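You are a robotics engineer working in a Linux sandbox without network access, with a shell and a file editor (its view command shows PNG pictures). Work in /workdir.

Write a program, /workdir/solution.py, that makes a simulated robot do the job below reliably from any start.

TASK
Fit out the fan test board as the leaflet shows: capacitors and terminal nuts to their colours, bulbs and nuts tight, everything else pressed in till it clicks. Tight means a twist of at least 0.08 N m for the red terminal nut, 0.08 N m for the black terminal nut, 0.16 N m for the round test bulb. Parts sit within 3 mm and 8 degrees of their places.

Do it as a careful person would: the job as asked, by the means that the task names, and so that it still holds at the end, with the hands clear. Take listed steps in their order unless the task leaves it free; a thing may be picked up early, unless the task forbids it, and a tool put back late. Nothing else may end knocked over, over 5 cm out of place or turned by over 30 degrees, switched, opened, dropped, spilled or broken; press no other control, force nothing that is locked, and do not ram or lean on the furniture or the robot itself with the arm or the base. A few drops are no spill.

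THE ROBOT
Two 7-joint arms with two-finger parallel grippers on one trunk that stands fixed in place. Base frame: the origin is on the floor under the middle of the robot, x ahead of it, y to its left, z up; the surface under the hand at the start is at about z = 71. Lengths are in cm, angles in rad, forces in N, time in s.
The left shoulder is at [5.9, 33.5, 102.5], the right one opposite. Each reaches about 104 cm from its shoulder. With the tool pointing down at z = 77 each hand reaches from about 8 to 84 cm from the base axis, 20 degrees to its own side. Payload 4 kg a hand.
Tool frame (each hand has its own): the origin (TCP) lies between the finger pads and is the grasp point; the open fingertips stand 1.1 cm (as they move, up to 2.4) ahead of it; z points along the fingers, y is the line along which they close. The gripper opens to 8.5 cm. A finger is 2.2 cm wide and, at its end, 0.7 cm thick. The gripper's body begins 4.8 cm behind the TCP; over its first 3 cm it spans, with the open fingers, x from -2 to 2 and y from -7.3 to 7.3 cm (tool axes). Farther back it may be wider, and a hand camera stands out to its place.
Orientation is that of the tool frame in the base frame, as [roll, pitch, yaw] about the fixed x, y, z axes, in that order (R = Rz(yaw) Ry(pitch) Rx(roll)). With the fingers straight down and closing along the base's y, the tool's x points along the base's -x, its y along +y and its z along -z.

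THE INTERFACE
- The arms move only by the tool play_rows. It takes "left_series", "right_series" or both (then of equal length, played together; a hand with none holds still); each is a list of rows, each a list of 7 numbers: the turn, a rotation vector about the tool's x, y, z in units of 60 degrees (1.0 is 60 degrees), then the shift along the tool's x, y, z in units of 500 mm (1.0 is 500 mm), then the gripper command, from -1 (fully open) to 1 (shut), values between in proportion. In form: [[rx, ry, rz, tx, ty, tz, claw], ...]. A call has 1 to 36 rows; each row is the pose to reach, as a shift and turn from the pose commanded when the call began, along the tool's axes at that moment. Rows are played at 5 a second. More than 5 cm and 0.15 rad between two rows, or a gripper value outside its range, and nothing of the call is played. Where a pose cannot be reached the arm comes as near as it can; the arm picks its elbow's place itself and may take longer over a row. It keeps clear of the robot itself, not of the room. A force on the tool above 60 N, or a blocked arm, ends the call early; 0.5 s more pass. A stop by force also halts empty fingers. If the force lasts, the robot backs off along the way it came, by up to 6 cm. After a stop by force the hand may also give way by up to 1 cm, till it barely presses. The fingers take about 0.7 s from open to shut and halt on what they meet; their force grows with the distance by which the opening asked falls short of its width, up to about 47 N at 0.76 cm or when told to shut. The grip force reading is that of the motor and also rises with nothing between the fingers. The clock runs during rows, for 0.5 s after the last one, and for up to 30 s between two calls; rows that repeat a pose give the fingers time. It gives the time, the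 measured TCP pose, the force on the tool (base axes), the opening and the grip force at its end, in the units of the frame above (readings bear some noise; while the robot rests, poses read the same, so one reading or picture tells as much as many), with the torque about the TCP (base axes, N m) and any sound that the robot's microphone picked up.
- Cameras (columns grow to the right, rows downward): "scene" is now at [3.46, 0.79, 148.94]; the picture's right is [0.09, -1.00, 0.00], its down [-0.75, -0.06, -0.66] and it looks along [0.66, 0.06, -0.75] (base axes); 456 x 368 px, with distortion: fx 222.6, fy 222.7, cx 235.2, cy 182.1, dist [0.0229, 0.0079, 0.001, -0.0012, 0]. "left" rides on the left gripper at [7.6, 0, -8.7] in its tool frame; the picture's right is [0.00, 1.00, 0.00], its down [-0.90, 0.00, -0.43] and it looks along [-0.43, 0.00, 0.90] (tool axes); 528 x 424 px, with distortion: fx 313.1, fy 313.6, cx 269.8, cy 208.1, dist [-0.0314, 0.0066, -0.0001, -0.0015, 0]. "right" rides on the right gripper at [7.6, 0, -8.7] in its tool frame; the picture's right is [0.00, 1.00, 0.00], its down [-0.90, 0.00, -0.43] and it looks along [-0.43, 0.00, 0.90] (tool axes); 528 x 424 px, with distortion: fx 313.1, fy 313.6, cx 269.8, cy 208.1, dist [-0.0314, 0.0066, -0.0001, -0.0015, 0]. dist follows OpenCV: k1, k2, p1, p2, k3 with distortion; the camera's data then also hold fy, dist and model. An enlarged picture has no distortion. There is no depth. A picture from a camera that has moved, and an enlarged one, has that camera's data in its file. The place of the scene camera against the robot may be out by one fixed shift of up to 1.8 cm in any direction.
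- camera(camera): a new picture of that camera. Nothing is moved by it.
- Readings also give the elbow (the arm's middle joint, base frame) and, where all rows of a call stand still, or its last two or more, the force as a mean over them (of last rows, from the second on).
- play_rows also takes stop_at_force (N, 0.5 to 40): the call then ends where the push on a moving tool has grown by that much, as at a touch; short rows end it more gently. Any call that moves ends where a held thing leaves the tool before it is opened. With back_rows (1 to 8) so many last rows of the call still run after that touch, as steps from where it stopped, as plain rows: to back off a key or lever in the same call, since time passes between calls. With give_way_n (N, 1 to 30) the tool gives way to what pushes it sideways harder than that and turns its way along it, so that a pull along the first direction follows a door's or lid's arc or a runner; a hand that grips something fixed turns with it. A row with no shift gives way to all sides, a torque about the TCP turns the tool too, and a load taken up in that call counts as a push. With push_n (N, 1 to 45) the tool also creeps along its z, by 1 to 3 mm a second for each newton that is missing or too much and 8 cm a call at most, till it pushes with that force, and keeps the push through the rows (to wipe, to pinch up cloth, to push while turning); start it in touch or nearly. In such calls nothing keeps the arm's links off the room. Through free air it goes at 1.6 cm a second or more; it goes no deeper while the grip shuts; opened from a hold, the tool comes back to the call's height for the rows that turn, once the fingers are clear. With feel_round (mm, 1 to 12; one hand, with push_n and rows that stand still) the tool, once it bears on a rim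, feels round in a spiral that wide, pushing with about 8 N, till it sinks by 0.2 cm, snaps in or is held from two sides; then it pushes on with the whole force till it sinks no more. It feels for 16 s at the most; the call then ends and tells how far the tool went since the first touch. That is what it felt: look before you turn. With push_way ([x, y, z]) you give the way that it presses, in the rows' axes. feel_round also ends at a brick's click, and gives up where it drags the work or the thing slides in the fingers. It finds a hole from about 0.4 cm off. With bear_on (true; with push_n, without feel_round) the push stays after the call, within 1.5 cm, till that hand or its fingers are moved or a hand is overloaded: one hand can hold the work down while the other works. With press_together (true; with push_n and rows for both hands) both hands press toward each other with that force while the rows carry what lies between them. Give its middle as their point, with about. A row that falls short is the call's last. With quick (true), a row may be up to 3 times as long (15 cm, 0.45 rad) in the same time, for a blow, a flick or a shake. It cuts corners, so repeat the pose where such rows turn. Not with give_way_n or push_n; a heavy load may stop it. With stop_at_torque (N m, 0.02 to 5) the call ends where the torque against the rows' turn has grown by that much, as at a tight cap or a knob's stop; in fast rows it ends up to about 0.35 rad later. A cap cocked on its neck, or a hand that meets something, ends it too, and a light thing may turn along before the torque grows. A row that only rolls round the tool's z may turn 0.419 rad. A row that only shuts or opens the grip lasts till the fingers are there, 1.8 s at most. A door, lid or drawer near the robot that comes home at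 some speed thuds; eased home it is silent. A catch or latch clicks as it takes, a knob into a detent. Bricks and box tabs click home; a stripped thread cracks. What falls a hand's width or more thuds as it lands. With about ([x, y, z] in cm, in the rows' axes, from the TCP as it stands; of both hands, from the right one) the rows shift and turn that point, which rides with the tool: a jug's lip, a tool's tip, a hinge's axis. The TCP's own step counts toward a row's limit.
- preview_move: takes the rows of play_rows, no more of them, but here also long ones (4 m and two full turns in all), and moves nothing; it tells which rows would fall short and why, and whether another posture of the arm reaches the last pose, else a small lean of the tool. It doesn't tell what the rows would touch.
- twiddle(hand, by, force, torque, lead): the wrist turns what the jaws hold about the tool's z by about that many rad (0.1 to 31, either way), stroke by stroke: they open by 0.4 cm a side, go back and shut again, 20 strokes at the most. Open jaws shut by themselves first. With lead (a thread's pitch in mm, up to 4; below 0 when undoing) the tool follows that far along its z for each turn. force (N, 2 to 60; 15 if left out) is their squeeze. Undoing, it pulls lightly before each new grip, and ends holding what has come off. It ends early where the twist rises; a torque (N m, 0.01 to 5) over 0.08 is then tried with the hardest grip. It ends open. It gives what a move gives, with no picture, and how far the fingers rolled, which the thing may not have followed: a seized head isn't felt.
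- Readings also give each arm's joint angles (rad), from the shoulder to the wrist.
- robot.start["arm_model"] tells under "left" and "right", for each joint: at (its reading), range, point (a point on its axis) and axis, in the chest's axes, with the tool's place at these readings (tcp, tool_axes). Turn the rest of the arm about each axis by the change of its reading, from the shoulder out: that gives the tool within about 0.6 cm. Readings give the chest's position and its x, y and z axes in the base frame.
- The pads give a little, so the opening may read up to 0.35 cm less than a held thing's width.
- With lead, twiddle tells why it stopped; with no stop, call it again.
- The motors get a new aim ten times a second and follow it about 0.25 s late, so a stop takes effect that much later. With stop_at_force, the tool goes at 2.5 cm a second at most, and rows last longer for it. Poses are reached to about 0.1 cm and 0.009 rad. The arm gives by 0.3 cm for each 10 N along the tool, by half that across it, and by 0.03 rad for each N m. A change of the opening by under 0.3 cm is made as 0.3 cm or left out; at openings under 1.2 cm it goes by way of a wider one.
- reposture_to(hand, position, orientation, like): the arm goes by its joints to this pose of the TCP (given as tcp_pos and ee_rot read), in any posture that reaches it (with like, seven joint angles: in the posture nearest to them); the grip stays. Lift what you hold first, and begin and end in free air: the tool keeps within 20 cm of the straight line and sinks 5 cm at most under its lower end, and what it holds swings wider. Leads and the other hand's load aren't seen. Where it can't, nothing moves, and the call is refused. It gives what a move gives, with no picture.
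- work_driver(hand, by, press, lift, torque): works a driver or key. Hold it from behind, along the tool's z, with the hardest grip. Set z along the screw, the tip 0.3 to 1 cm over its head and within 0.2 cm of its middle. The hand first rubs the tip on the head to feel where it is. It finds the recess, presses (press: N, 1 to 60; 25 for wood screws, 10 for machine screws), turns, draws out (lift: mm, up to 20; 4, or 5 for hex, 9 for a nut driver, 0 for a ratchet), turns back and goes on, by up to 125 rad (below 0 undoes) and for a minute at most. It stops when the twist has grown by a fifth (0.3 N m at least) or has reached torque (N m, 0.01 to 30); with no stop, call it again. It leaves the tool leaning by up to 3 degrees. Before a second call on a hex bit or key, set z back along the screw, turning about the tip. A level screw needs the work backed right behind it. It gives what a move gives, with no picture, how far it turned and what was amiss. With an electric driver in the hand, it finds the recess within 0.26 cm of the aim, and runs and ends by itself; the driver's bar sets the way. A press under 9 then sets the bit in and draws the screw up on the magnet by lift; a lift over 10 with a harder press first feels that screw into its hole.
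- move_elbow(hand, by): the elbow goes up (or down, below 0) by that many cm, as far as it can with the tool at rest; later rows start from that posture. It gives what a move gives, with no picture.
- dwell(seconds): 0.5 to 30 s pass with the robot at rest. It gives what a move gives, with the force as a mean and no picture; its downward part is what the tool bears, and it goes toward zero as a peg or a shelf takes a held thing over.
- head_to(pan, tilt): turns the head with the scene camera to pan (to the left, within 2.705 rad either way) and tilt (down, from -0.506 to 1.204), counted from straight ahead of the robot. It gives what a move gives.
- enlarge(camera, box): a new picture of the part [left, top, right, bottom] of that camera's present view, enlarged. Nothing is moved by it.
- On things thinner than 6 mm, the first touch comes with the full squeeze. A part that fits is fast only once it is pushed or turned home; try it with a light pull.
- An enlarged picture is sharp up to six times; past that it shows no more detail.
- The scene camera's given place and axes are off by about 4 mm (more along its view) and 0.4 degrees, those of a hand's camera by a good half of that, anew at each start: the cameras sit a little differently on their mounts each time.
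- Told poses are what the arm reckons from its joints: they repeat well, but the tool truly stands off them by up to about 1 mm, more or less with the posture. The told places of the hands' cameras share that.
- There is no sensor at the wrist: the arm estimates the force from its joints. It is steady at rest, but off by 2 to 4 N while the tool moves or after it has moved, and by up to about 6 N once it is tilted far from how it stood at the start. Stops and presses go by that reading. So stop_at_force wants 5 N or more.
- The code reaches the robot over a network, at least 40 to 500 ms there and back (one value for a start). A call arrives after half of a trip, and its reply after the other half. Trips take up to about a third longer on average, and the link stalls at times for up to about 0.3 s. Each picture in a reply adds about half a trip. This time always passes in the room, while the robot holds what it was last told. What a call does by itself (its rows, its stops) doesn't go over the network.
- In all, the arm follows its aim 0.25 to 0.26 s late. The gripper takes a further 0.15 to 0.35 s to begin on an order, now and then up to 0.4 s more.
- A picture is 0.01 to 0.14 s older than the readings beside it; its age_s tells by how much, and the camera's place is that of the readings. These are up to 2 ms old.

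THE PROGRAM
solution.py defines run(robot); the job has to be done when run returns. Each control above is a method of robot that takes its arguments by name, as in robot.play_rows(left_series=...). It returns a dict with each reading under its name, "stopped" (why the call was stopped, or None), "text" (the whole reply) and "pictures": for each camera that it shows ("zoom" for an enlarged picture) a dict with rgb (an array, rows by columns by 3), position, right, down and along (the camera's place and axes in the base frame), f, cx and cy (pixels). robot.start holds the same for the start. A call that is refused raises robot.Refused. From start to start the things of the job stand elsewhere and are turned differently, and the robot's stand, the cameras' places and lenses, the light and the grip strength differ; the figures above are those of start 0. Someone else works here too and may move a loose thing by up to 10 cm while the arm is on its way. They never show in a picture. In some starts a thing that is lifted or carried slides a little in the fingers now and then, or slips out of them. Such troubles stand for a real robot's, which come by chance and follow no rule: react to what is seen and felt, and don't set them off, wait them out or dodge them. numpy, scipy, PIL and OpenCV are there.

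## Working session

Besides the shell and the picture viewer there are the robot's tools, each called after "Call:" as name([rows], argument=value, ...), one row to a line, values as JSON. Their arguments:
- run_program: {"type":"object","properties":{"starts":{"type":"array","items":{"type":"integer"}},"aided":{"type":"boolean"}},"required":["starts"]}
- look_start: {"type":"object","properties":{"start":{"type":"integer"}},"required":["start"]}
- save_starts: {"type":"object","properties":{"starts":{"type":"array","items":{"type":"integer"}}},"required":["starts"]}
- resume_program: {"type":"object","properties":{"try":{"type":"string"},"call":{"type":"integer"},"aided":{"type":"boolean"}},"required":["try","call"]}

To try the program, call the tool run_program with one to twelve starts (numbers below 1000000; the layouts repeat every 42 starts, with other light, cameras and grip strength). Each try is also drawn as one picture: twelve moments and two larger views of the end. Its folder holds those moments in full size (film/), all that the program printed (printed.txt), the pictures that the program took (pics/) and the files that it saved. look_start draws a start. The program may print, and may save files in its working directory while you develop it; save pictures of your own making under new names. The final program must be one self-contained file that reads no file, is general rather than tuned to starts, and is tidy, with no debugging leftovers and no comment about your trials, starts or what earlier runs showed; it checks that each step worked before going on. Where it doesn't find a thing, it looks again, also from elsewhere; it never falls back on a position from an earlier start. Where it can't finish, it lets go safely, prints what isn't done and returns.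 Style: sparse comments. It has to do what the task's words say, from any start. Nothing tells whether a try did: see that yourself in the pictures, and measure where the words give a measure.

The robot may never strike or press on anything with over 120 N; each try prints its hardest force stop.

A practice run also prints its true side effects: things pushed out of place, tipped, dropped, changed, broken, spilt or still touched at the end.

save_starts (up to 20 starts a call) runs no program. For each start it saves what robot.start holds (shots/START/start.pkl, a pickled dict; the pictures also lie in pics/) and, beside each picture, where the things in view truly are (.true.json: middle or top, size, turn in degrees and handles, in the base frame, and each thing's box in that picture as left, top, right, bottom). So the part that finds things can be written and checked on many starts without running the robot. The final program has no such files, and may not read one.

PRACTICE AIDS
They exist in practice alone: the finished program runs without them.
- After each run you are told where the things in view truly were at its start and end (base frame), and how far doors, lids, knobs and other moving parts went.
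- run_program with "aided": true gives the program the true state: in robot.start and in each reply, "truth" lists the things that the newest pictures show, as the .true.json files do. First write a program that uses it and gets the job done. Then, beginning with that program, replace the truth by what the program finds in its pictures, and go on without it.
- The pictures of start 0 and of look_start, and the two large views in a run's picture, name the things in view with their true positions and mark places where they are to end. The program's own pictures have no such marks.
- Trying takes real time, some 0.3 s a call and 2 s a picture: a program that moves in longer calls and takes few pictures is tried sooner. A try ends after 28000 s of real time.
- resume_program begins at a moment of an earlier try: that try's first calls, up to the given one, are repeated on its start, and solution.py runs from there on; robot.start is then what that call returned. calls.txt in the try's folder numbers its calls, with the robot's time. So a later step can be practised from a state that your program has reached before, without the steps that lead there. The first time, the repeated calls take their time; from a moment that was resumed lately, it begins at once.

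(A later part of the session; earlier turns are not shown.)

```bash
cd /workdir; for k in 9; do echo "=== $k"; cut -c1-170 runs/018_start$k/log.txt | awk '$1>832' | head -60; done; for k in 15; do echo "=== $k"; cut -c1-170 runs/018_start$k/log.txt | grep -v found | head -120; done
```

```text
=== 9
  832.8   STROKE 1.83 1.83 84.04 [ 0.19 -0.03 -0.01] [ 0.  -4.6  1.5] 18.0
  843.5   STROKE 1.83 3.66 84.03 [0.28 0.23 0.05] [ 2.  -2.6  3.8] 16.8
  857.6   STROKE 1.83 5.49 83.88 [-0.1   0.43 -0.03] [ 0.9 -2.4  2.7] 19.2
  869.8   STROKE 1.83 7.32 83.68 [0.42 0.35 0.09] [-0.8 -1.9  1.9] 19.6
  881.3   STROKE 1.83 9.15 83.68 [ 0.23  0.61 -0.1 ] [ 0.7 -4.5  2.7] 18.9
  892.0   STROKE 1.83 10.98 83.59 [ 0.31  0.49 -0.07] [ 0.4 -1.2  3.9] 19.7
  903.5   STROKE 1.83 12.82 83.46 [0.26 0.07 0.16] [ 0.2 -0.5  2.6] 19.7
  915.7   STROKE 1.83 14.65 83.33 [0.33 0.34 0.05] [ 1.4 -5.2  1.8] 20.5
  927.1   STROKE 1.83 16.48 83.17 [ 0.25  0.48 -0.23] [ 0.4 -0.5  1.7] 19.8
  935.4     ! left play_rows stopped in row 5 (left hand): the torque grew by the amount asked; the commanded pose is now the measured one 
  935.4   STROKE 0.42 16.98 83.14 [ 0.27  0.11 -0.14] [-0.3 -0.9  0.9] 19.5
  941.2     ! left play_rows stopped in row 3 (left hand): the torque grew by the amount asked; the commanded pose is now the measured one 
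  941.2   STROKE 0.24 17.48 83.19 [ 0.17  0.07 -0.28] [ 0.7 -2.1  0.9] 19.3
  944.4   board 0.34 [0.1  0.23 0.  ] -35.9
  944.4   STANDS bulb 0.18 [-0.   0.   0.4] [  0.    0.1 -35.9]
  944.4 SETBACK the bulb is not tight
  946.5   board 0.34 [-0.12 -0.19  0.  ] -36.2
  946.5   STANDS bulb 0.46 [-0.01  0.01  0.22] [  0.3   0.4 -36.2]
  946.5   turn left -5.24 -7.07 1.84 15
  954.2     ! left play_rows stopped in row 3 (left hand): the torque grew by the amount asked; the commanded pose is now the measured one 
  954.2   STROKE 0.24 0.5 83.2 [-0.01  0.04 -0.22] [ 0.8 -1.5 -0.5] 17.5
  959.1     ! left play_rows stopped in row 2 (left hand): the torque grew by the amount asked; the commanded pose is now the measured one 
  959.1   STROKE 0.03 1.0 83.31 [ 0.04 -0.06 -0.22] [ 1.  -0.8  0.5] 17.0
  962.4   board 0.36 [-0.01 -0.02 -0.  ] -36.2
  962.4   STANDS bulb 0.45 [-0.01  0.01  0.18] [  0.4   0.3 -36.2]
  962.4 ===== 19 bulb at (7.2, 12.2) on the board cpu 68 real 1267
  962.4  > pick left 0.8 w 4.5 (array([68.7, 24.3, 77.7]), 'tilt', 14) 0.5
  965.7   sees 0.73 [0.14 0.  ]
  974.3   in hand 0.56 1.03 [-0.03  0.03  0.01] [0.6 0.6 0.2]
  974.3  > insert left 0.6 w 4.5 (array([74.1,  6.2, 82.4]), 'tilt', 14) 0.5
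  977.6   in hand 0.52 1.01 [-0.02  0.01  0.04] [ 0.1 -0.1  0.1]
  977.6   board 0.55 [ 0.08  0.04 -0.01] -36.1
  979.9   in hand 0.52 1.02 [-0.03  0.    0.04] [-0.1  0.   0. ]
  979.9   board 0.56 [-0.06  0.11 -0.  ] -36.0
  982.4   aim [-0.03 -0.04 -0.09] 0.18
  986.6   TOUCH bulb -1.0 of 2.15 [ 0.1  -0.03]
  994.0   THREAD 1.92 sank 0.3 rose 0.13 [ 0.5 -1.3 -3.2]
 1004.9   board 0.44 [-0.07  0.11  0.01] -35.6
 1004.9   STANDS bulb 0.27 [-0.01  0.    1.66] [  0.    0.3 -35.6]
 1004.9   turn left -4.97 -7.07 2.06 15
 1015.6   STROKE 2.1 2.1 84.58 [0.1  0.24 0.  ] [ 3.5 -4.7  2.5] 17.8
 1026.2     ! left play_rows stopped in row 5 (left hand): the torque grew by the amount asked; the commanded pose is now the measured one 
 1026.2   STROKE 0.45 2.6 84.45 [0.35 0.15 0.17] [ 1.6 -3.6  0.9] 19.1
 1036.3   STROKE 2.1 4.69 84.42 [ 0.04  0.31 -0.04] [ 2.  -4.   2.1] 17.3
 1049.0   STROKE 2.09 6.79 84.37 [ 0.09  0.24 -0.03] [ 1.1 -2.3  4. ] 20.3
 1061.5     ! left play_rows stopped in row 18 (left hand): the torque grew by the amount asked; the commanded pose is now the measured one 
 1061.5   STROKE 2.01 8.8 84.17 [ 0.09 -0.02  0.06] [-1.2 -2.   0.6] 19.2
 1074.5   STROKE 2.09 10.89 84.07 [ 0.02  0.43 -0.08] [ 0.9 -3.   1.3] 18.7
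 1086.2   STROKE 2.1 12.98 83.95 [-0.02  0.27 -0.01] [ 0.  -2.6  1.9] 18.9
 1097.4   STROKE 2.1 15.08 83.93 [0.06 0.65 0.01] [ 1.5 -3.2  1.8] 20.3
 1108.9   STROKE 2.09 17.17 83.71 [ 0.4   0.6  -0.01] [-0.9 -4.   2.5] 19.0
 1117.8     ! left play_rows stopped in row 5 (left hand): the torque grew by the amount asked; the commanded pose is now the measured one 
 1117.8   STROKE 0.46 17.67 83.65 [ 0.18  0.09 -0.31] [-0.2 -0.4  0.7] 18.1
 1122.8     ! left play_rows stopped in row 2 (left hand): the torque grew by the amount asked; the commanded pose is now the measured one 
 1122.8   STROKE 0.05 18.17 83.46 [ 0.28 -0.02 -0.51] [-3.7 -0.7  0.5] 22.3
 1125.9   board 0.45 [-0.02  0.04 -0.  ] -35.6
 1125.9   STANDS bulb 0.33 [-0.01  0.    0.54] [  0.1   0.3 -35.6]
 1125.9 SETBACK the bulb is not tight
 1127.7   board 0.45 [-0.   -0.02  0.  ] -35.5
 1127.7   STANDS bulb 0.36 [-0.    0.    0.52] [  0.1   0.2 -35.5]
=== 15
    0.0 board 0.32 [70.98 -6.31 75.52]
   46.8 calib right [-0.12  0.28 -0.15] [ 0.18 -0.32  0.38] [70.5  -6.09 75.49] [-0. -0.  0.] 0.43
  105.2 calib left [-0.18  0.04 -0.19] [ 0.15 -0.19 -0.24] [70.51 -6.04 75.5 ] [-0.  0.  0.] 0.62
  105.2 ===== 18 bulb at (7.2, 5.5) on the board cpu 35 real 178
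  105.2  > pick left 1.6 w 4.5 (array([75.6, 31.1, 77.5]), 'tilt', 27) 0.5
  130.6   sees 0.79 [0.12 0.  ]
  142.3   in hand 0.5 1.15 [ 0.02  0.01 -0.04] [ 2.3 -0.9  1.3]
  142.3  > insert left 1.3 w 4.5 (array([77.3, -0.5, 82.4]), 'tilt', 31) 0.5
  147.9   in hand 0.46 0.99 [ 0.   -0.   -0.01] [-0.1 -0.2 -0.1]
  147.9   board 0.64 [ 0.02 -0.04 -0.02] -0.0
  151.4   in hand 0.45 1.03 [ 0. -0. -0.] [-0.1 -0.1 -0.1]
  151.4   board 0.64 [-0.06 -0.02  0.02] 0.0
  155.6   aim [-0.03 -0.04 -0.  ] 0.39
  159.2   TOUCH bulb -0.65 of 2.15 [ 0.05 -0.  ]
  169.0   FELT -1.18 [-0.5  0.4]
  177.8   THREAD 1.68 sank -0.01 rose 0.47 [2.8 3.  3. ]
  192.3   THREAD 1.68 sank -0.12 rose 0.52 [ 0.7  0.6 -0.1]
  205.8   THREAD 1.68 sank 0.39 rose 0.56 [-0.3  2.8  2.4]
  212.3 SETBACK the thread of the bulb does not catch
  214.8  > insert left 1.3 w 4.5 (array([77.2, -0.6, 82.3]), 'tilt', 31) 0.5
  216.7   in hand 0.37 1.14 [-0.   -0.    0.05] [-0.5 -1.6 -0.4]
  216.7   board 0.65 [ 0.01 -0.   -0.01] -0.1
  220.2   in hand 0.44 1.03 [-0.01 -0.    0.02] [-0.1  0.1 -0. ]
  220.2   board 0.61 [ 0.03 -0.04  0.01] -0.0
  224.5   aim [ 0.03  0.06 -0.02] 0.43
  228.2   TOUCH bulb -0.62 of 2.15 [0.02 0.01]
  236.1   FELT -1.3 [-0.12  0.14]
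  243.9   THREAD 1.68 sank 0.11 rose 0.0 [-1.3  2.9 -5.3]
  255.2   board 0.62 [-0.11  0.13  0.02] 0.3
  255.2   STANDS bulb 0.56 [0.   0.   0.77] [ 0.2 -0.1  0.3]
  255.2   turn left -6.02 -7.33 2.67 30
  266.6   STROKE 1.31 1.31 83.51 [-0.04 -0.17 -0.01] [-0.1  1.8  2. ] 22.9
  276.5   STROKE 1.3 2.61 83.42 [-0.04  0.05  0.  ] [-4.8  4.7  1.7] 21.9
  286.5   STROKE 1.31 3.92 83.46 [ 0.1   0.09 -0.05] [-4.   4.6  2.6] 18.0
  296.6   STROKE 1.31 5.24 83.27 [ 0.2   0.21 -0.05] [-6.8  6.2  4.7] 18.0
  307.1   STROKE 1.32 6.55 83.22 [ 0.11 -0.18  0.06] [-5.5  5.2  3.2] 18.6
  319.1   STROKE 1.31 7.86 83.18 [-0.14  0.08 -0.01] [-7.6  7.3  4.7] 22.1
  329.4   STROKE 1.31 9.17 83.15 [-0.14 -0.04  0.  ] [-6.3  9.5  3.8] 25.2
  340.0   STROKE 1.31 10.48 83.04 [-0.05  0.14  0.04] [-2.1  5.2  3.6] 25.7
  350.4   STROKE 1.31 11.79 82.96 [-0.26  0.06  0.12] [-1.2  5.9  1.8] 22.7
  359.7     ! left play_rows stopped in row 5 (left hand): the torque grew by the amount asked; the commanded pose is now the measured one 
  359.7   STROKE 0.5 12.29 82.91 [0.02 0.23 0.28] [-0.1 -0.2  1.4] 17.8
  368.4   STROKE 1.31 13.59 82.88 [-0.18  0.07  0.09] [ 2.8 -0.1  0.7] 21.2
  378.6   STROKE 1.31 14.9 82.8 [-0.05 -0.03 -0.03] [1.4 1.1 3.4] 21.0
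  388.7   STROKE 1.3 16.2 82.7 [-0.16  0.18 -0.1 ] [2.2 4.7 0.2] 18.0
  397.5     ! left play_rows stopped in row 5 (left hand): the torque grew by the amount asked; the commanded pose is now the measured one 
  397.5   STROKE 0.47 16.7 82.64 [-0.33  0.17 -0.47] [-0.2  1.8  1.6] 18.0
  404.4     ! left play_rows stopped in row 3 (left hand): the torque grew by the amount asked; the commanded pose is now the measured one 
  404.4   STROKE 0.21 17.2 82.65 [-0.38  0.54 -0.31] [-0.9  1.4  4. ] 23.1
  408.1   board 0.59 [ 0.1  -0.08  0.  ] -0.1
  408.1   STANDS bulb 0.55 [ 0.    0.   -0.15] [ 0.2 -0.  -0.1]
  408.1 ===== 19 bulb at (7.2, 12.2) on the board cpu 39 real 479
  408.1   ways [(7.3, 'bulb'), (5.1, 'bulb'), (9.2, 'fuse'), (inf, 'link')]
  408.1  > shift left 0.6 w 4.5 (array([64.1, 28.4, 74.9]), 'tilt', 15) 0.5
  417.2   sees 0.54 [0.1  0.06]
  428.4   in hand 0.51 1.06 [-0.02  0.03 -0.04] [ 0.   0.7 -0.3]
  428.4  > set down left 0.2 w 4.5 (array([51.8,  3.3, 74.4]), 'tilt', 3) 0.5
  433.7   in hand 0.35 1.04 [ 0.    0.01 -0.  ] [ 0.1  0.1 -0.3]
  443.2  > pick left 3.9 w 4.5 (array([51.5,  3.7, 74. ]), 'tilt', 34) 0.5
  451.2   sees 0.33 [0.27 0.2 ]
  451.2  > pick left 4.2 w 4.5 (array([51. ,  3.3, 73.8]), 'tilt', 38) 0.5
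  464.7   sees 0.45 [0.21 0.05]
  469.2 UNWIND left (0.0521779740126401, 0.0022897284253683894) [-0.3   0.91 -1.13  2.14  2.09  0.53  1.69] (array([[-0.33,  0.9 , -1.18,  2.17,  2.05,  0.56,  1.72]]), a
  491.4   in hand 0.23 1.14 [-0.01  0.    0.03] [ 0.4 -0.2  0.4]
  491.4  > insert left 2.8 w 4.5 (array([77. ,  6.1, 82.3]), 'tilt', 45) 0.5
  499.9   in hand 0.47 1.01 [-0.02 -0.    0.04] [-0.1  0.8 -0.1]
  499.9   board 0.25 [ 0.14  0.01 -0.02] 0.0
  503.4   in hand 0.47 1.05 [-0.01 -0.    0.02] [-0.1  0.1 -0.1]
  503.4   board 0.43 [-0.17 -0.06  0.  ] 0.0
  507.6   aim [0.   0.08 0.04] 0.29
  511.6   TOUCH bulb -0.75 of 2.15 [-0.12 -0.23]
  519.4   THREAD 1.56 sank -0.18 rose 0.46 [-0.3  1.   1.4]
  533.2   THREAD 1.56 sank 0.42 rose 0.62 [0.3 0.8 0.2]
  547.4   THREAD 1.56 sank 0.48 rose 0.53 [-2.8  0.   2.3]
  553.3 SETBACK the thread of the bulb does not catch
  556.6  > insert left 3.0 w 4.5 (array([77. ,  6.1, 82.3]), 'tilt', 44) 0.5
  559.4   in hand 0.48 1.01 [ 0.01  0.   -0.05] [0.1 1.2 0.1]
  559.4   board 0.22 [ 0.05  0.04 -0.  ] -0.1
  563.0   in hand 0.49 0.98 [ 0.01  0.   -0.02] [-0.  -0.1 -0. ]
  563.0   board 0.45 [-0.02 -0.02  0.  ] -0.0
  567.1   aim [-0.11 -0.01  0.06] 0.36
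  571.1   TOUCH bulb -0.47 of 2.15 [ 0.22 -0.1 ]
  583.9   FELT -1.2 [ 0.86 -0.59]
  589.8   THREAD 0.48 sank 0.11 rose 0.43 [-1.5 -2.   2.6]
  599.8   THREAD 0.48 sank 0.1 rose 0.45 [-1.4  1.3  2.7]
  609.7   THREAD 0.48 sank 0.0 rose 0.44 [-1.2  0.8  2.8]
  613.8 SETBACK the thread of the bulb does not catch
  616.4  > set down left 0.8 w 4.5 (array([75.3, 30.3, 77.6]), 'tilt', 43) 0.5
  620.2   in hand 0.49 1.07 [ 0.   -0.   -0.01] [-0.1  0.3 -0. ]
  640.1 inspect [75.7  30.82 71.  ] missing []
  640.1  > pick left 5.3 w 4.5 (array([85.6, 38.1, 73.8]), 'tilt', 41) 0.5
  647.1   sees 0.36 [0.21 0.01]
  658.0   in hand 0.41 1.32 [-0.14  0.06  0.53] [-0.3 14.6  0.2]
  658.0  > insert left 5.7 w 4.5 (array([76.2,  6. , 82.5]), 'tilt', 45) 0.5
  666.1   in hand 0.18 1.03 [0.01 0.   0.  ] [ 0.   0.4 -0. ]
  666.1   board 0.66 [0.06 0.17 0.03] 0.1
  669.6   in hand 0.18 1.12 [ 0.01  0.01 -0.01] [-0.   0.8 -0. ]
  669.6   board 0.57 [ 0.14 -0.1  -0.02] 0.2
  673.7   aim [ 0.05  0.1  -0.08] 0.33
  678.3   TOUCH bulb -0.99 of 2.15 [0.16 0.04]
  686.0   THREAD 1.56 sank -0.04 rose 0.3 [-1.9 -0.1 -0.1]
  699.8   THREAD 1.56 sank 0.11 rose 0.01 [-4.4 -6.1 -2.2]
  710.7 UNWIND left (0.08907690058731646, 0.005820242281832341) [ 0.42  1.24 -0.15  0.04  0.32  1.65 -0.66] (array([[ 0.43,  1.25,  0.  ,  0.03,  0.17,  1.66, -0.66]]), a
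  724.5   board 0.56 [-0.4   0.04 -0.02] 0.3
  724.5   STANDS bulb 0.55 [0.   0.01 0.75] [ 0.3 -0.2  0.3]
  724.5   turn left -6.02 -7.33 3.43 15
  736.1   STROKE 1.31 1.31 83.69 [-0.1  -0.09  0.09] [-4.3  1.   3.6] 23.4
  746.8   STROKE 1.3 2.62 83.55 [0.16 0.11 0.24] [-3.1  3.9  2.5] 23.5
  757.0   STROKE 1.31 3.92 83.5 [-0.07 -0.26  0.13] [-2.6  3.7  2.3] 23.4
  767.3   STROKE 1.31 5.23 83.39 [ 0.16 -0.03  0.07] [-1.4  3.1  1.3] 20.9
  778.0   STROKE 1.31 6.54 83.34 [-0.09  0.04  0.1 ] [-1.4  3.1  1.4] 18.9
  788.0   STROKE 1.31 7.85 83.31 [-0.12  0.15  0.08] [-0.7  2.2  3.1] 17.4
  797.7   STROKE 1.31 9.15 83.17 [0.02 0.39 0.22] [-1.9  2.7  2.7] 18.1
  807.9   STROKE 1.31 10.46 83.13 [-0.01 -0.3  -0.01] [-3.2  4.4  2.4] 17.9
  819.7   STROKE 1.31 11.77 83.08 [ 0.3  -0.11  0.14] [-0.7  1.9  3.2] 21.5
  829.5   STROKE 1.31 13.08 82.98 [ 0.08  0.11 -0.01] [-0.2  3.2  1.5] 23.9
  841.1   STROKE 1.3 14.39 82.87 [ 0.02 -0.21 -0.09] [-2.   2.1  1.7] 24.5
  851.6   STROKE 1.31 15.7 82.9 [ 0.17 -0.06  0.05] [-0.6  1.2  4.5] 23.7
  861.9   STROKE 1.3 17.0 82.7 [ 0.21 -0.2   0.3 ] [-0.5  1.8  1.3] 23.5
  869.7     ! left play_rows stopped in row 3 (left hand): the torque grew by the amount asked; the commanded pose is now the measured one 
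```

```bash
cd /workdir; for k in 1 3 14; do echo "=== $k"; cut -c1-150 runs/018_start$k/log.txt | grep -v "found\|calib\| board 0\.[3-6]\| aim " | head -120; done
```

```text
=== 1
    0.0 board 0.28 [71.85  2.89 75.51]
   88.2 ===== 14 link at (-7.2, -0.4) on the board cpu 33 real 169
   88.2  > pick left 3.3 w 3.2 (array([52.6, 27.6, 74.3]), 'tilt', 3) 0.5
  112.4   sees 0.56 [0.16 0.01]
  119.4   in hand 0.57 1.13 [0.02 0.07 0.04] [-0.1  0.   0.4]
  119.4  > hand over right 3.2 w 1.4  0.5
  127.5   in hand 0.25 1.15 [0.04 0.   0.05] [-0.1  0.1  0.1]
  139.1   taker sees 0.69 [-0.01 -0.04 -0.01]
  152.4   in hand 0.57 1.38 [ 0.16  0.   -0.18] [-0.1 -6.8  0. ]
  152.4  > insert right 1.0 w 1.4 (array([62.9,  3.6, 78.3]), 'tilt', 7) 0.5
  159.3   in hand 0.53 0.94 [ 0. -0.  0.] [-0.  0. -0.]
  161.4   in hand 0.44 1.04 [-0.01  0.    0.  ] [0. 0. 0.]
  165.9   TOUCH link 0.23 of 1.3 [0.02 0.07]
  174.8   FELT -0.8 [ 0.01 -0.01]
  177.0   PUSHED link [-0.03  0.01  0.42] False
  179.0   in hand 0.41 1.14 [-0.    0.   -0.01] [-0.  0.  0.]
  183.9   STANDS link 0.46 [0.01 0.   0.3 ] [-0.1  0.   0.1]
  191.2   THUMB link right 0 35 [0.01 0.21 0.2 ] True [-11.8  -8.   34.8]
  194.7 ===== 15 link at (-7.2, -4.7) on the board cpu 37 real 277
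  194.7   ways [(inf, 'link'), (inf, 'link'), (inf, 'fuse')]
  194.7  > nudge left [61.61 47.26 74.47] [-0.46 -1.11  0.  ]
  221.2 inspect [59.71 42.69 71.02] missing []
  221.2   ways [(inf, 'link'), (inf, 'link'), (inf, 'fuse')]
  221.2  > nudge left [61.24 46.56 74.54] [-0.46 -1.11  0.  ]
  246.3 inspect [59.54 42.44 71.02] missing []
  246.3  > pick left 4.0 w 3.2 (array([59.5, 42.7, 74.3]), 'tilt', 6) 0.5
  254.5   sees 0.51 [0.09 0.03]
  261.5   in hand 0.45 1.14 [0.02 0.03 0.05] [-0.1 -0.1  0.2]
  261.5  > hand over right 3.1 w 1.4  0.5
  267.9   in hand 0.35 1.07 [-0.02  0.02  0.  ] [-0.1  0.   0.1]
  279.7   taker sees 0.42 [-0.06 -0.09 -0.03]
  292.4   in hand 0.44 1.09 [ 0.01 -0.    0.02] [ 0.1  0.  -0. ]
  292.4  > insert right 0.4 w 1.4 (array([63.1, -0.7, 78.5]), 'tilt', 0) 0.5
  296.7   in hand 0.47 1.23 [0.01 0.   0.02] [0. 0. 0.]
  298.9   in hand 0.44 1.05 [ 0.01 -0.    0.  ] [ 0. -0. -0.]
  303.7   TOUCH link -0.01 of 1.3 [-0.06  0.05]
  310.1   FELT -0.98 [0.06 0.17]
  312.4   PUSHED link [0.   0.18 0.18] True
  317.9 ===== 20 None cpu 47 real 415
  324.2 Not done: rocker at (0.0, -0.4) on the board
  324.2 Not done: rocker at (0.0, -4.7) on the board
  324.2 Not done: rocker at (0.0, -9.0) on the board
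  324.2 Not done: rocker at (0.0, -13.3) on the board
  324.2 Not done: regulator at (0.0, 11.2) on the board
  324.2 Not done: knob at (0.0, 11.2) on the board
  324.2 Not done: lens at (0.0, 5.0) on the board
  324.2 Not done: white capacitor at (7.2, -0.4) on the board
  324.2 Not done: yellow capacitor at (7.2, -4.7) on the board
  324.2 Not done: blue capacitor at (7.2, -9.0) on the board
  324.2 Not done: green capacitor at (7.2, -13.3) on the board
  324.2 Not done: fuse at (-7.2, 4.6) on the board
  324.2 Not done: fuse at (-7.2, 8.8) on the board
  324.2 Not done: fuse at (-7.2, 13.0) on the board
  324.2 Not done: red nut at (-7.2, -9.0) on the board
  324.2 Not done: black nut at (-7.2, -13.3) on the board
  324.2 Not done: bulb at (7.2, 5.5) on the board
  324.2 Not done: bulb at (7.2, 12.2) on the board
  324.2 END cpu 47 real 419
=== 3
   94.4 ===== 7 white capacitor at (7.2, -0.4) on the board cpu 31 real 139
   94.4   ways [(7.4, 'white capacitor'), (7.6, 'white capacitor')]
   94.4  > pick right 7.4 w 4.6 (array([ 87.7, -29.1,  74.1]), 'tilt', 30) 0.5
  121.7   sees 0.31 [0.18 0.06]
  130.5   in hand 0.19 1.35 [-0.13 -0.01  0.29] [-0.4 15.   0.2]
  130.5  > hand over left 5.4 w 2.4  0.5
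  135.7   in hand 0.6 1.01 [ 0.01 -0.01 -0.01] [-0.1 -0.  -0. ]
  145.2   taker sees 0.15 [0.1  0.12 0.05]
  160.8   in hand 0.67 1.44 [ 0.11  0.08 -0.02] [0.7 1.8 0.4]
  160.8  > insert left 2.0 w 2.4 (array([77.2, -0.1, 79.9]), 'tilt', 28) 0.5
  165.1   in hand 0.52 1.3 [ 0.   -0.   -0.01] [-0.  -0.1 -0. ]
  167.8   in hand 0.62 1.39 [0.14 0.03 0.13] [-0.6  4.3 -0.3]
  173.4   TOUCH white capacitor -0.05 of 1.4 [ 0.09 -0.11]
  185.6   FELT -0.8 [ 0.14 -0.4 ]
  187.9   PUSHED white capacitor [ 0.21 -0.6   0.42] False
  190.1   in hand 0.52 1.25 [-0.03 -0.03 -0.03] [-0.2 -0.9 -0.1]
  196.3   STANDS white capacitor 0.19 [-0.   -0.   -0.18] [0.1 0.1 0.1]
  204.1   THUMB white capacitor left -30 35 [ 0.15 -0.02  0.5 ] False [-15.5   7.4  35. ]
  206.9     ! left play_rows stopped in row 8 (left hand): the arm was blocked; the commanded pose is now the measured one {'stops so far': 1}
  206.9   THUMB white capacitor left -30 45 [0.31 0.06 0.52] False [-0.2 -0.3  2.6]
  209.0     ! left play_rows  {'stops so far': 1}
  210.6     ! left play_rows  {'stops so far': 1}
  212.1     ! left play_rows  {'stops so far': 1}
  212.1   STANDS white capacitor 0.18 [-0.    0.   -0.13] [0.3 0.1 0.1]
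  212.1 ===== 8 yellow capacitor at (7.2, -4.7) on the board cpu 37 real 269
  212.1  > pick right 4.4 w 2.4 (array([ 72. , -32. ,  74.4]), 'tilt', 1) 0.5
  218.1     ! left play_rows  {'stops so far': 1}
  222.3     ! right play_rows  {'stops so far': 1}
  222.3   sees 0.57 [0.08 0.02]
  224.0     ! right play_rows  {'stops so far': 1}
  225.1     ! right play_rows  {'stops so far': 1}
  227.0     ! right play_rows  {'stops so far': 1}
  228.8     ! right play_rows  {'stops so far': 1}
  230.3     ! right play_rows  {'stops so far': 1}
  230.3   in hand 0.59 1.04 [-0.01 -0.01  0.02] [-0.  -0.1  0.2]
  230.3  > hand over left 4.1 w 2.4  0.5
  236.6     ! right play_rows  {'stops so far': 1}
  236.6   in hand 0.61 1.01 [-0.01 -0.    0.02] [-0. -0.  0.]
  240.8     ! left play_rows  {'stops so far': 1}
  244.7     ! left play_rows  {'stops so far': 1}
  244.7   taker sees 0.62 [-0.    0.1  -0.02]
  246.9     ! left play_rows  {'stops so far': 1}
  249.0     ! left play_rows  {'stops so far': 1}
  250.5     ! left play_rows  {'stops so far': 1}
  251.8     ! right play_rows  {'stops so far': 1}
  254.4     ! right play_rows  {'stops so far': 1}
  260.5     ! right play_rows  {'stops so far': 1}
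  260.5   in hand 0.69 1.14 [-0.01  0.05 -0.05] [-0.2 -0.3 -0.1]
  260.5  > insert left 1.8 w 2.4 (array([77.4, -5. , 80.6]), 'tilt', 30) 0.5
  264.8     ! left play_rows  {'stops so far': 1}
  264.8   in hand 0.61 1.02 [-0.01 -0.02 -0.03] [ 0.4 -0.7  0.2]
  267.4     ! left play_rows  {'stops so far': 1}
  267.4   in hand 0.6 1.15 [ 0.    0.   -0.01] [ 0.  -0.1  0. ]
  269.5     ! left play_rows  {'stops so far': 1}
  270.4     ! left play_rows  {'stops so far': 1}
  273.7     ! left play_rows stopped in row 13 (left hand): the force on the tool changed by as much as was asked; the commanded pose now l {'stops so
  273.7   TOUCH yellow capacitor -0.68 of 1.4 [0.06 0.01]
  276.0     ! left play_rows  {'heard': 'snap', 'stops so far': 1}
  276.0   PUSHED yellow capacitor [ 0.08 -0.08  0.08] True
  278.1     ! left play_rows  {'stops so far': 1}
  279.5     ! left play_rows  {'stops so far': 1}
  281.0     ! left play_rows  {'stops so far': 1}
  281.0 ===== 9 blue capacitor at (7.2, -9.0) on the board cpu 40 real 342
  281.0  > pick right 4.8 w 2.4 (array([ 77.9, -33.7,  74.6]), 'tilt', 18) 0.5
  286.5     ! left play_rows  {'stops so far': 1}
  288.0     ! right play_rows  {'stops so far': 1}
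  288.9     ! right play_rows  {'stops so far': 1}
  288.9 UNWIND right (0.04348145994624176, 0.0036533200776653423) [-0.06  0.9  -0.02  1.13 -0.1   0.82  0.35] (array([[-0.05,  0.9 , -0.  ,  1.12, -0.
  299.9     ! right play_rows  {'stops so far': 1}
  299.9   sees 0.72 [0.08 0.02]
  301.6     ! right play_rows  {'stops so far': 1}
  302.7     ! right play_rows  {'stops so far': 1}
  304.6     ! right play_rows  {'stops so far': 1}
  305.9     ! right play_rows  {'stops so far': 1}
  307.4     ! right play_rows  {'stops so far': 1}
  307.4   in hand 0.58 1.03 [-0.   -0.    0.02] [-0.   0.1  0. ]
  307.4  > hand over left 4.3 w 2.4  0.5
  312.9     ! right play_rows  {'stops so far': 1}
  312.9   in hand 0.7 0.98 [-0.01  0.01  0.01] [-0.   0.2  0.1]
  319.3     ! left play_rows  {'stops so far': 1}
  323.4     ! left play_rows  {'stops so far': 1}
  323.4   taker sees 0.76 [ 0.04  0.07 -0.  ]
  325.6     ! left play_rows  {'stops so far': 1}
  327.7     ! left play_rows  {'stops so far': 1}
  329.3     ! left play_rows  {'stops so far': 1}
  330.6     ! right play_rows  {'stops so far': 1}
  333.1     ! right play_rows  {'stops so far': 1}
  338.4     ! right play_rows  {'stops so far': 1}
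  338.4   in hand 0.71 0.99 [-0.04  0.04 -0.06] [ 0.2 -1.5  0.1]
  338.4  > insert left 2.0 w 2.4 (array([77.4, -9.2, 80.6]), 'tilt', 31) 0.5
  346.6     ! left play_rows  {'stops so far': 1}
  346.6   in hand 0.57 1.25 [ 0.01  0.   -0.01] [ 0.  -0.1  0. ]
  349.2     ! left play_rows  {'stops so far': 1}
  349.2   in hand 0.6 1.03 [ 0.03  0.01 -0.01] [-0.2  0.5 -0.1]
  351.1     ! left play_rows  {'stops so far': 1}
  352.1     ! left play_rows  {'stops so far': 1}
  355.0     ! left play_rows stopped in row 11 (left hand): the force on the tool changed by as much as was asked; the commanded pose now l {'stops so
  355.0   TOUCH blue capacitor -0.41 of 1.4 [0.01 0.02]
  368.0     ! left play_rows  {'stops so far': 1}
  368.0   FELT -0.93 [-0.25  0.24]
  370.3     ! left play_rows  {'heard': 'snap', 'stops so far': 1}
  370.3   PUSHED blue capacitor [ 0.17 -0.18  0.03] True
  372.4     ! left play_rows  {'stops so far': 1}
  374.1     ! left play_rows  {'stops so far': 1}
  375.6     ! left play_rows  {'stops so far': 1}
  375.6 ===== 10 green capacitor at (7.2, -13.3) on the board cpu 43 real 448
  375.6   ways [(8.8, 'green capacitor'), (8.5, 'green capacitor')]
  375.6  > shift right 4.0 w 2.4 (array([ 81.1, -20.6,  74.2]), 'tilt', 15) 0.5
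  382.2     ! left play_rows  {'stops so far': 1}
  386.6     ! right play_rows  {'stops so far': 1}
  386.6   sees 0.66 [0.05 0.  ]
  388.3     ! right play_rows  {'stops so far': 1}
  389.4     ! right play_rows  {'stops so far': 1}
  391.6     ! right play_rows  {'stops so far': 1}
  392.9     ! right play_rows  {'stops so far': 1}
  394.6     ! right play_rows  {'stops so far': 1}
  396.0     ! right play_rows  {'stops so far': 1}
  396.0   in hand 0.67 1.07 [-0.06 -0.01 -0.02] [-0.   0.4 -0. ]
  396.0  > set down right 1.8 w 2.4 (array([52. , -5.9, 74.2]), 'tilt', 0) 0.5
  402.2     ! right play_rows  {'stops so far': 1}
=== 14
    0.0 board 0.26 [61.98 -1.24 75.51]
   97.7 ===== 7 white capacitor at (7.2, -0.4) on the board cpu 35 real 162
   97.7  > pick right 3.6 w 2.4 (array([ 67.5, -31.5,  74.6]), 'tilt', 16) 0.5
  123.4   sees 0.8 [0.06 0.03]
  131.8   in hand 0.5 1.03 [-0.07  0.01 -0.07] [-0.  -0.2  0.1]
  131.8  > hand over left 3.1 w 2.4  0.5
  135.7   in hand 0.39 1.05 [ 0.   -0.01 -0.01] [-0.  -0.1  0. ]
  146.3   taker sees 0.59 [-0.   -0.04 -0.01]
  160.0   in hand 0.57 1.42 [-0.7  -0.    0.22] [ -0.2 -12.   -0.1]
  160.0  > insert left 1.5 w 2.4 (array([67.4, -1.5, 80.8]), 'tilt', 27) 0.5
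  164.2   in hand 0.58 1.3 [ 0.7   0.07 -0.18] [-1.2 11.5 -0.4]
  164.2  > insert left 0.8 w 2.4 (array([67.4, -1.5, 80.5]), 'tilt', 16) 0.5
  166.6   in hand 0.6 1.0 [ 0.  0. -0.] [-0. -0. -0.]
  169.1   in hand 0.52 0.99 [ 0.  0. -0.] [0.  0.1 0. ]
  174.8   TOUCH white capacitor -0.36 of 1.4 [ 0.01 -0.04]
  185.8   FELT -0.84 [-0.12  0.02]
  188.2   PUSHED white capacitor [ 0.13 -0.07  0.05] True
  193.4 ===== 8 yellow capacitor at (7.2, -4.7) on the board cpu 39 real 259
  193.4  > pick right 4.4 w 2.4 (array([ 69.7, -35.5,  74.2]), 'tilt', 14) 0.5
  204.3   sees 0.66 [0.02 0.01]
  212.3   in hand 0.68 1.0 [-0.   -0.02  0.01] [-0.  -0.1  0. ]
  212.3  > hand over left 3.3 w 2.4  0.5
  218.7   in hand 0.29 1.01 [-0.    0.   -0.01] [-0.  -0.1  0. ]
  229.4   taker sees 0.7 [-0.12  0.01 -0.06]
  242.4   in hand 0.55 1.01 [0.01 0.04 0.04] [-0.   0.3 -0. ]
  242.4  > insert left 0.8 w 2.4 (array([67.5, -5.5, 80.5]), 'tilt', 15) 0.5
  247.4   in hand 0.43 1.18 [ 0.  0. -0.] [0.  0.1 0. ]
  250.1   in hand 0.43 1.18 [0. 0. 0.] [-0.   0.1 -0. ]
  255.5   TOUCH yellow capacitor -0.24 of 1.4 [-0.02  0.05]
  272.8     ! left play_rows  {'the left tool went since the first touch': [-0.03, 0.09, -0.52]}
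  275.0   FELT -0.76 [-0.05  0.14]
  277.3   PUSHED yellow capacitor [-0.    0.06  0.58] False
  279.5   in hand 0.49 1.18 [ 0. -0.  0.] [0. 0. 0.]
  293.2   STANDS yellow capacitor 0.06 [ 0.   -0.    0.56] [-0.7 -0.2 -0. ]
  293.2 SETBACK the yellow capacitor is not in its place
  303.9 inspect [67.65 -5.69 70.99] missing ['yellow capacitor']
  314.7 inspect [67.52 -0.99 70.99] missing ['yellow capacitor']
  326.6 inspect [ 67.52 -19.99  70.99] missing ['yellow capacitor']
  337.9 inspect [49.52 -1.   70.99] missing ['yellow capacitor']
  354.2 inspect [ 49.52 -20.    70.99] missing ['yellow capacitor']
  369.9 inspect [67.51 18.01 70.99] missing ['yellow capacitor']
  382.9 inspect [49.51 18.   70.99] missing ['yellow capacitor']
  396.7 inspect [ 67.53 -38.99  70.99] missing ['yellow capacitor']
  410.3 inspect [ 49.53 -39.    70.99] missing ['yellow capacitor']
  424.5 inspect [67.5  37.01 70.99] missing ['yellow capacitor']
  439.7 inspect [49.5  37.   70.99] missing ['yellow capacitor']
  439.7 ===== 9 blue capacitor at (7.2, -9.0) on the board cpu 60 real 505
  439.7  > pick right 4.0 w 2.4 (array([ 62.5, -24.4,  74.5]), 'tilt', 2) 0.5
  448.6   sees 0.54 [0.17 0.01]
  457.6   in hand 0.49 1.12 [0.02 0.   0.06] [-0.  -0.1  0. ]
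  457.6  > hand over left 3.7 w 2.4  0.5
  462.1   in hand 0.55 1.05 [-0.03 -0.    0.03] [-0.  -0.4  0.1]
  472.2   taker sees 0.73 [0.04 0.07 0.02]
  485.6   in hand 0.59 1.03 [0.03 0.04 0.02] [0.1 0.6 0. ]
  485.6  > insert left 1.5 w 2.4 (array([67.3, -9.7, 81.1]), 'tilt', 14) 0.5
  489.6   in hand 0.49 1.06 [ 0.01 -0.   -0.  ] [0.  0.2 0. ]
  492.1   in hand 0.51 1.03 [0. 0. 0.] [0.  0.1 0. ]
  498.6   TOUCH blue capacitor -0.64 of 1.4 [ 0.01 -0.01]
  500.9   PUSHED blue capacitor [ 0.12 -0.09  0.16] True
  505.8 ===== 10 green capacitor at (7.2, -13.3) on the board cpu 63 real 575
  505.8  > pick right 5.5 w 2.4 (array([ 70.2, -22.1,  74.1]), 'tilt', 13) 0.5
  516.9   sees 0.62 [0.1  0.01]
  524.8   in hand 0.54 1.06 [-0.03 -0.02 -0.05] [-0.  -0.1  0.1]
  524.8  > hand over left 4.1 w 2.4  0.5
  529.0   in hand 0.29 0.99 [0. 0. 0.] [-0.  0.  0.]
  538.4   taker sees 0.74 [-0.06  0.02 -0.03]
  552.1   in hand 0.53 1.18 [ 0.01  0.04 -0.  ] [0.2 0.2 0. ]
  552.1  > insert left 1.8 w 2.4 (array([ 67.4, -14. ,  81.1]), 'tilt', 15) 0.5
  555.6   in hand 0.44 1.15 [ 0.02  0.   -0.01] [-0.   0.2 -0. ]
  558.2   in hand 0.42 1.17 [ 0.01  0.   -0.01] [-0.   0.2 -0. ]
  564.7   TOUCH green capacitor -0.71 of 1.4 [-0.01  0.04]
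  567.0   PUSHED green capacitor [ 0.23 -0.16  0.14] True
  572.0 ===== 14 link at (-7.2, -0.4) on the board cpu 67 real 660
  572.0  > pick left 0.6 w 1.4 (array([46.2, 39.1, 76.1]), 'tilt', 5) 0.5
  578.6   sees 0.61 [0.11 0.03]
  586.9   in hand 0.41 1.08 [-0.01  0.03 -0.01] [0.  0.1 0.1]
  586.9  > insert left 0.4 w 1.4 (array([53.2, -1.4, 78.5]), 'tilt', 0) 0.5
  594.0   in hand 0.43 1.13 [0.01 0.01 0.01] [ 0.  -0.1  0.1]
  596.5   in hand 0.42 1.1 [ 0.  0. -0.] [ 0.  -0.2  0. ]
  603.4   TOUCH link -0.99 of 1.3 [-0.01 -0.03]
  605.7   PUSHED link [-0.04 -0.    0.16] True
  611.3 ===== 15 link at (-7.2, -4.7) on the board cpu 69 real 717
  611.3  > pick left 5.1 w 3.2 (array([42.3, 31.9, 74.5]), 'tilt', 8) 0.5
  614.9   sees 0.42 [0.18 0.02]
  623.7   in hand 0.49 1.44 [0.16 0.04 0.07] [ -0.2 -10.5   0.4]
  623.7  > hand over right 3.1 w 1.4  0.5
  635.2   in hand 0.43 1.02 [ 0.02 -0.   -0.02] [-0.   0.  -0.1]
  645.5   taker sees 0.45 [-0.   -0.02 -0.  ]
  663.3   in hand 0.45 1.06 [ 0.02 -0.    0.03] [-0.1 -0.  -0. ]
  663.3  > insert right 0.4 w 1.4 (array([53.3, -5.8, 78.5]), 'tilt', 0) 0.5
  669.1   in hand 0.47 1.06 [-0.    0.   -0.01] [-0. -0.  0.]
  671.6   in hand 0.43 1.01 [-0.    0.    0.03] [-0. -0.  0.]
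  676.9   TOUCH link -0.12 of 1.3 [ 0.03 -0.  ]
  683.6   FELT -1.06 [-0.02  0.19]
  685.9   PUSHED link [-0.01  0.18  0.21] False
  688.0   in hand 0.44 1.02 [-0.    0.01 -0.04] [-0. -0.  0.]
  693.4   STANDS link 0.37 [-0.    0.02  0.21] [-0.3 -0.1  0.1]
  701.1   THUMB link right 0 35 [0.06 0.09 0.35] False [-5.4 -5.9 35.2]
  703.4   THUMB link right 0 45 [0.03 0.04 0.23] True [-8.6 -7.9 44.5]
  707.0 ===== 20 None cpu 72 real 858
  711.0 Not done: rocker at (0.0, -0.4) on the board
  711.0 Not done: rocker at (0.0, -4.7) on the board
  711.0 Not done: rocker at (0.0, -9.0) on the board
  711.0 Not done: rocker at (0.0, -13.3) on the board
  711.0 Not done: regulator at (0.0, 11.2) on the board
  711.0 Not done: knob at (0.0, 11.2) on the board
  711.0 Not done: lens at (0.0, 5.0) on the board
  711.0 Not done: yellow capacitor at (7.2, -4.7) on the board
  711.0 Not done: fuse at (-7.2, 4.6) on the board
  711.0 Not done: fuse at (-7.2, 8.8) on the board
  711.0 Not done: fuse at (-7.2, 13.0) on the board
  711.0 Not done: red nut at (-7.2, -9.0) on the board
  711.0 Not done: black nut at (-7.2, -13.3) on the board
  711.0 Not done: bulb at (7.2, 5.5) on the board
  711.0 Not done: bulb at (7.2, 12.2) on the board
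  711.0 END cpu 72 real 863
```

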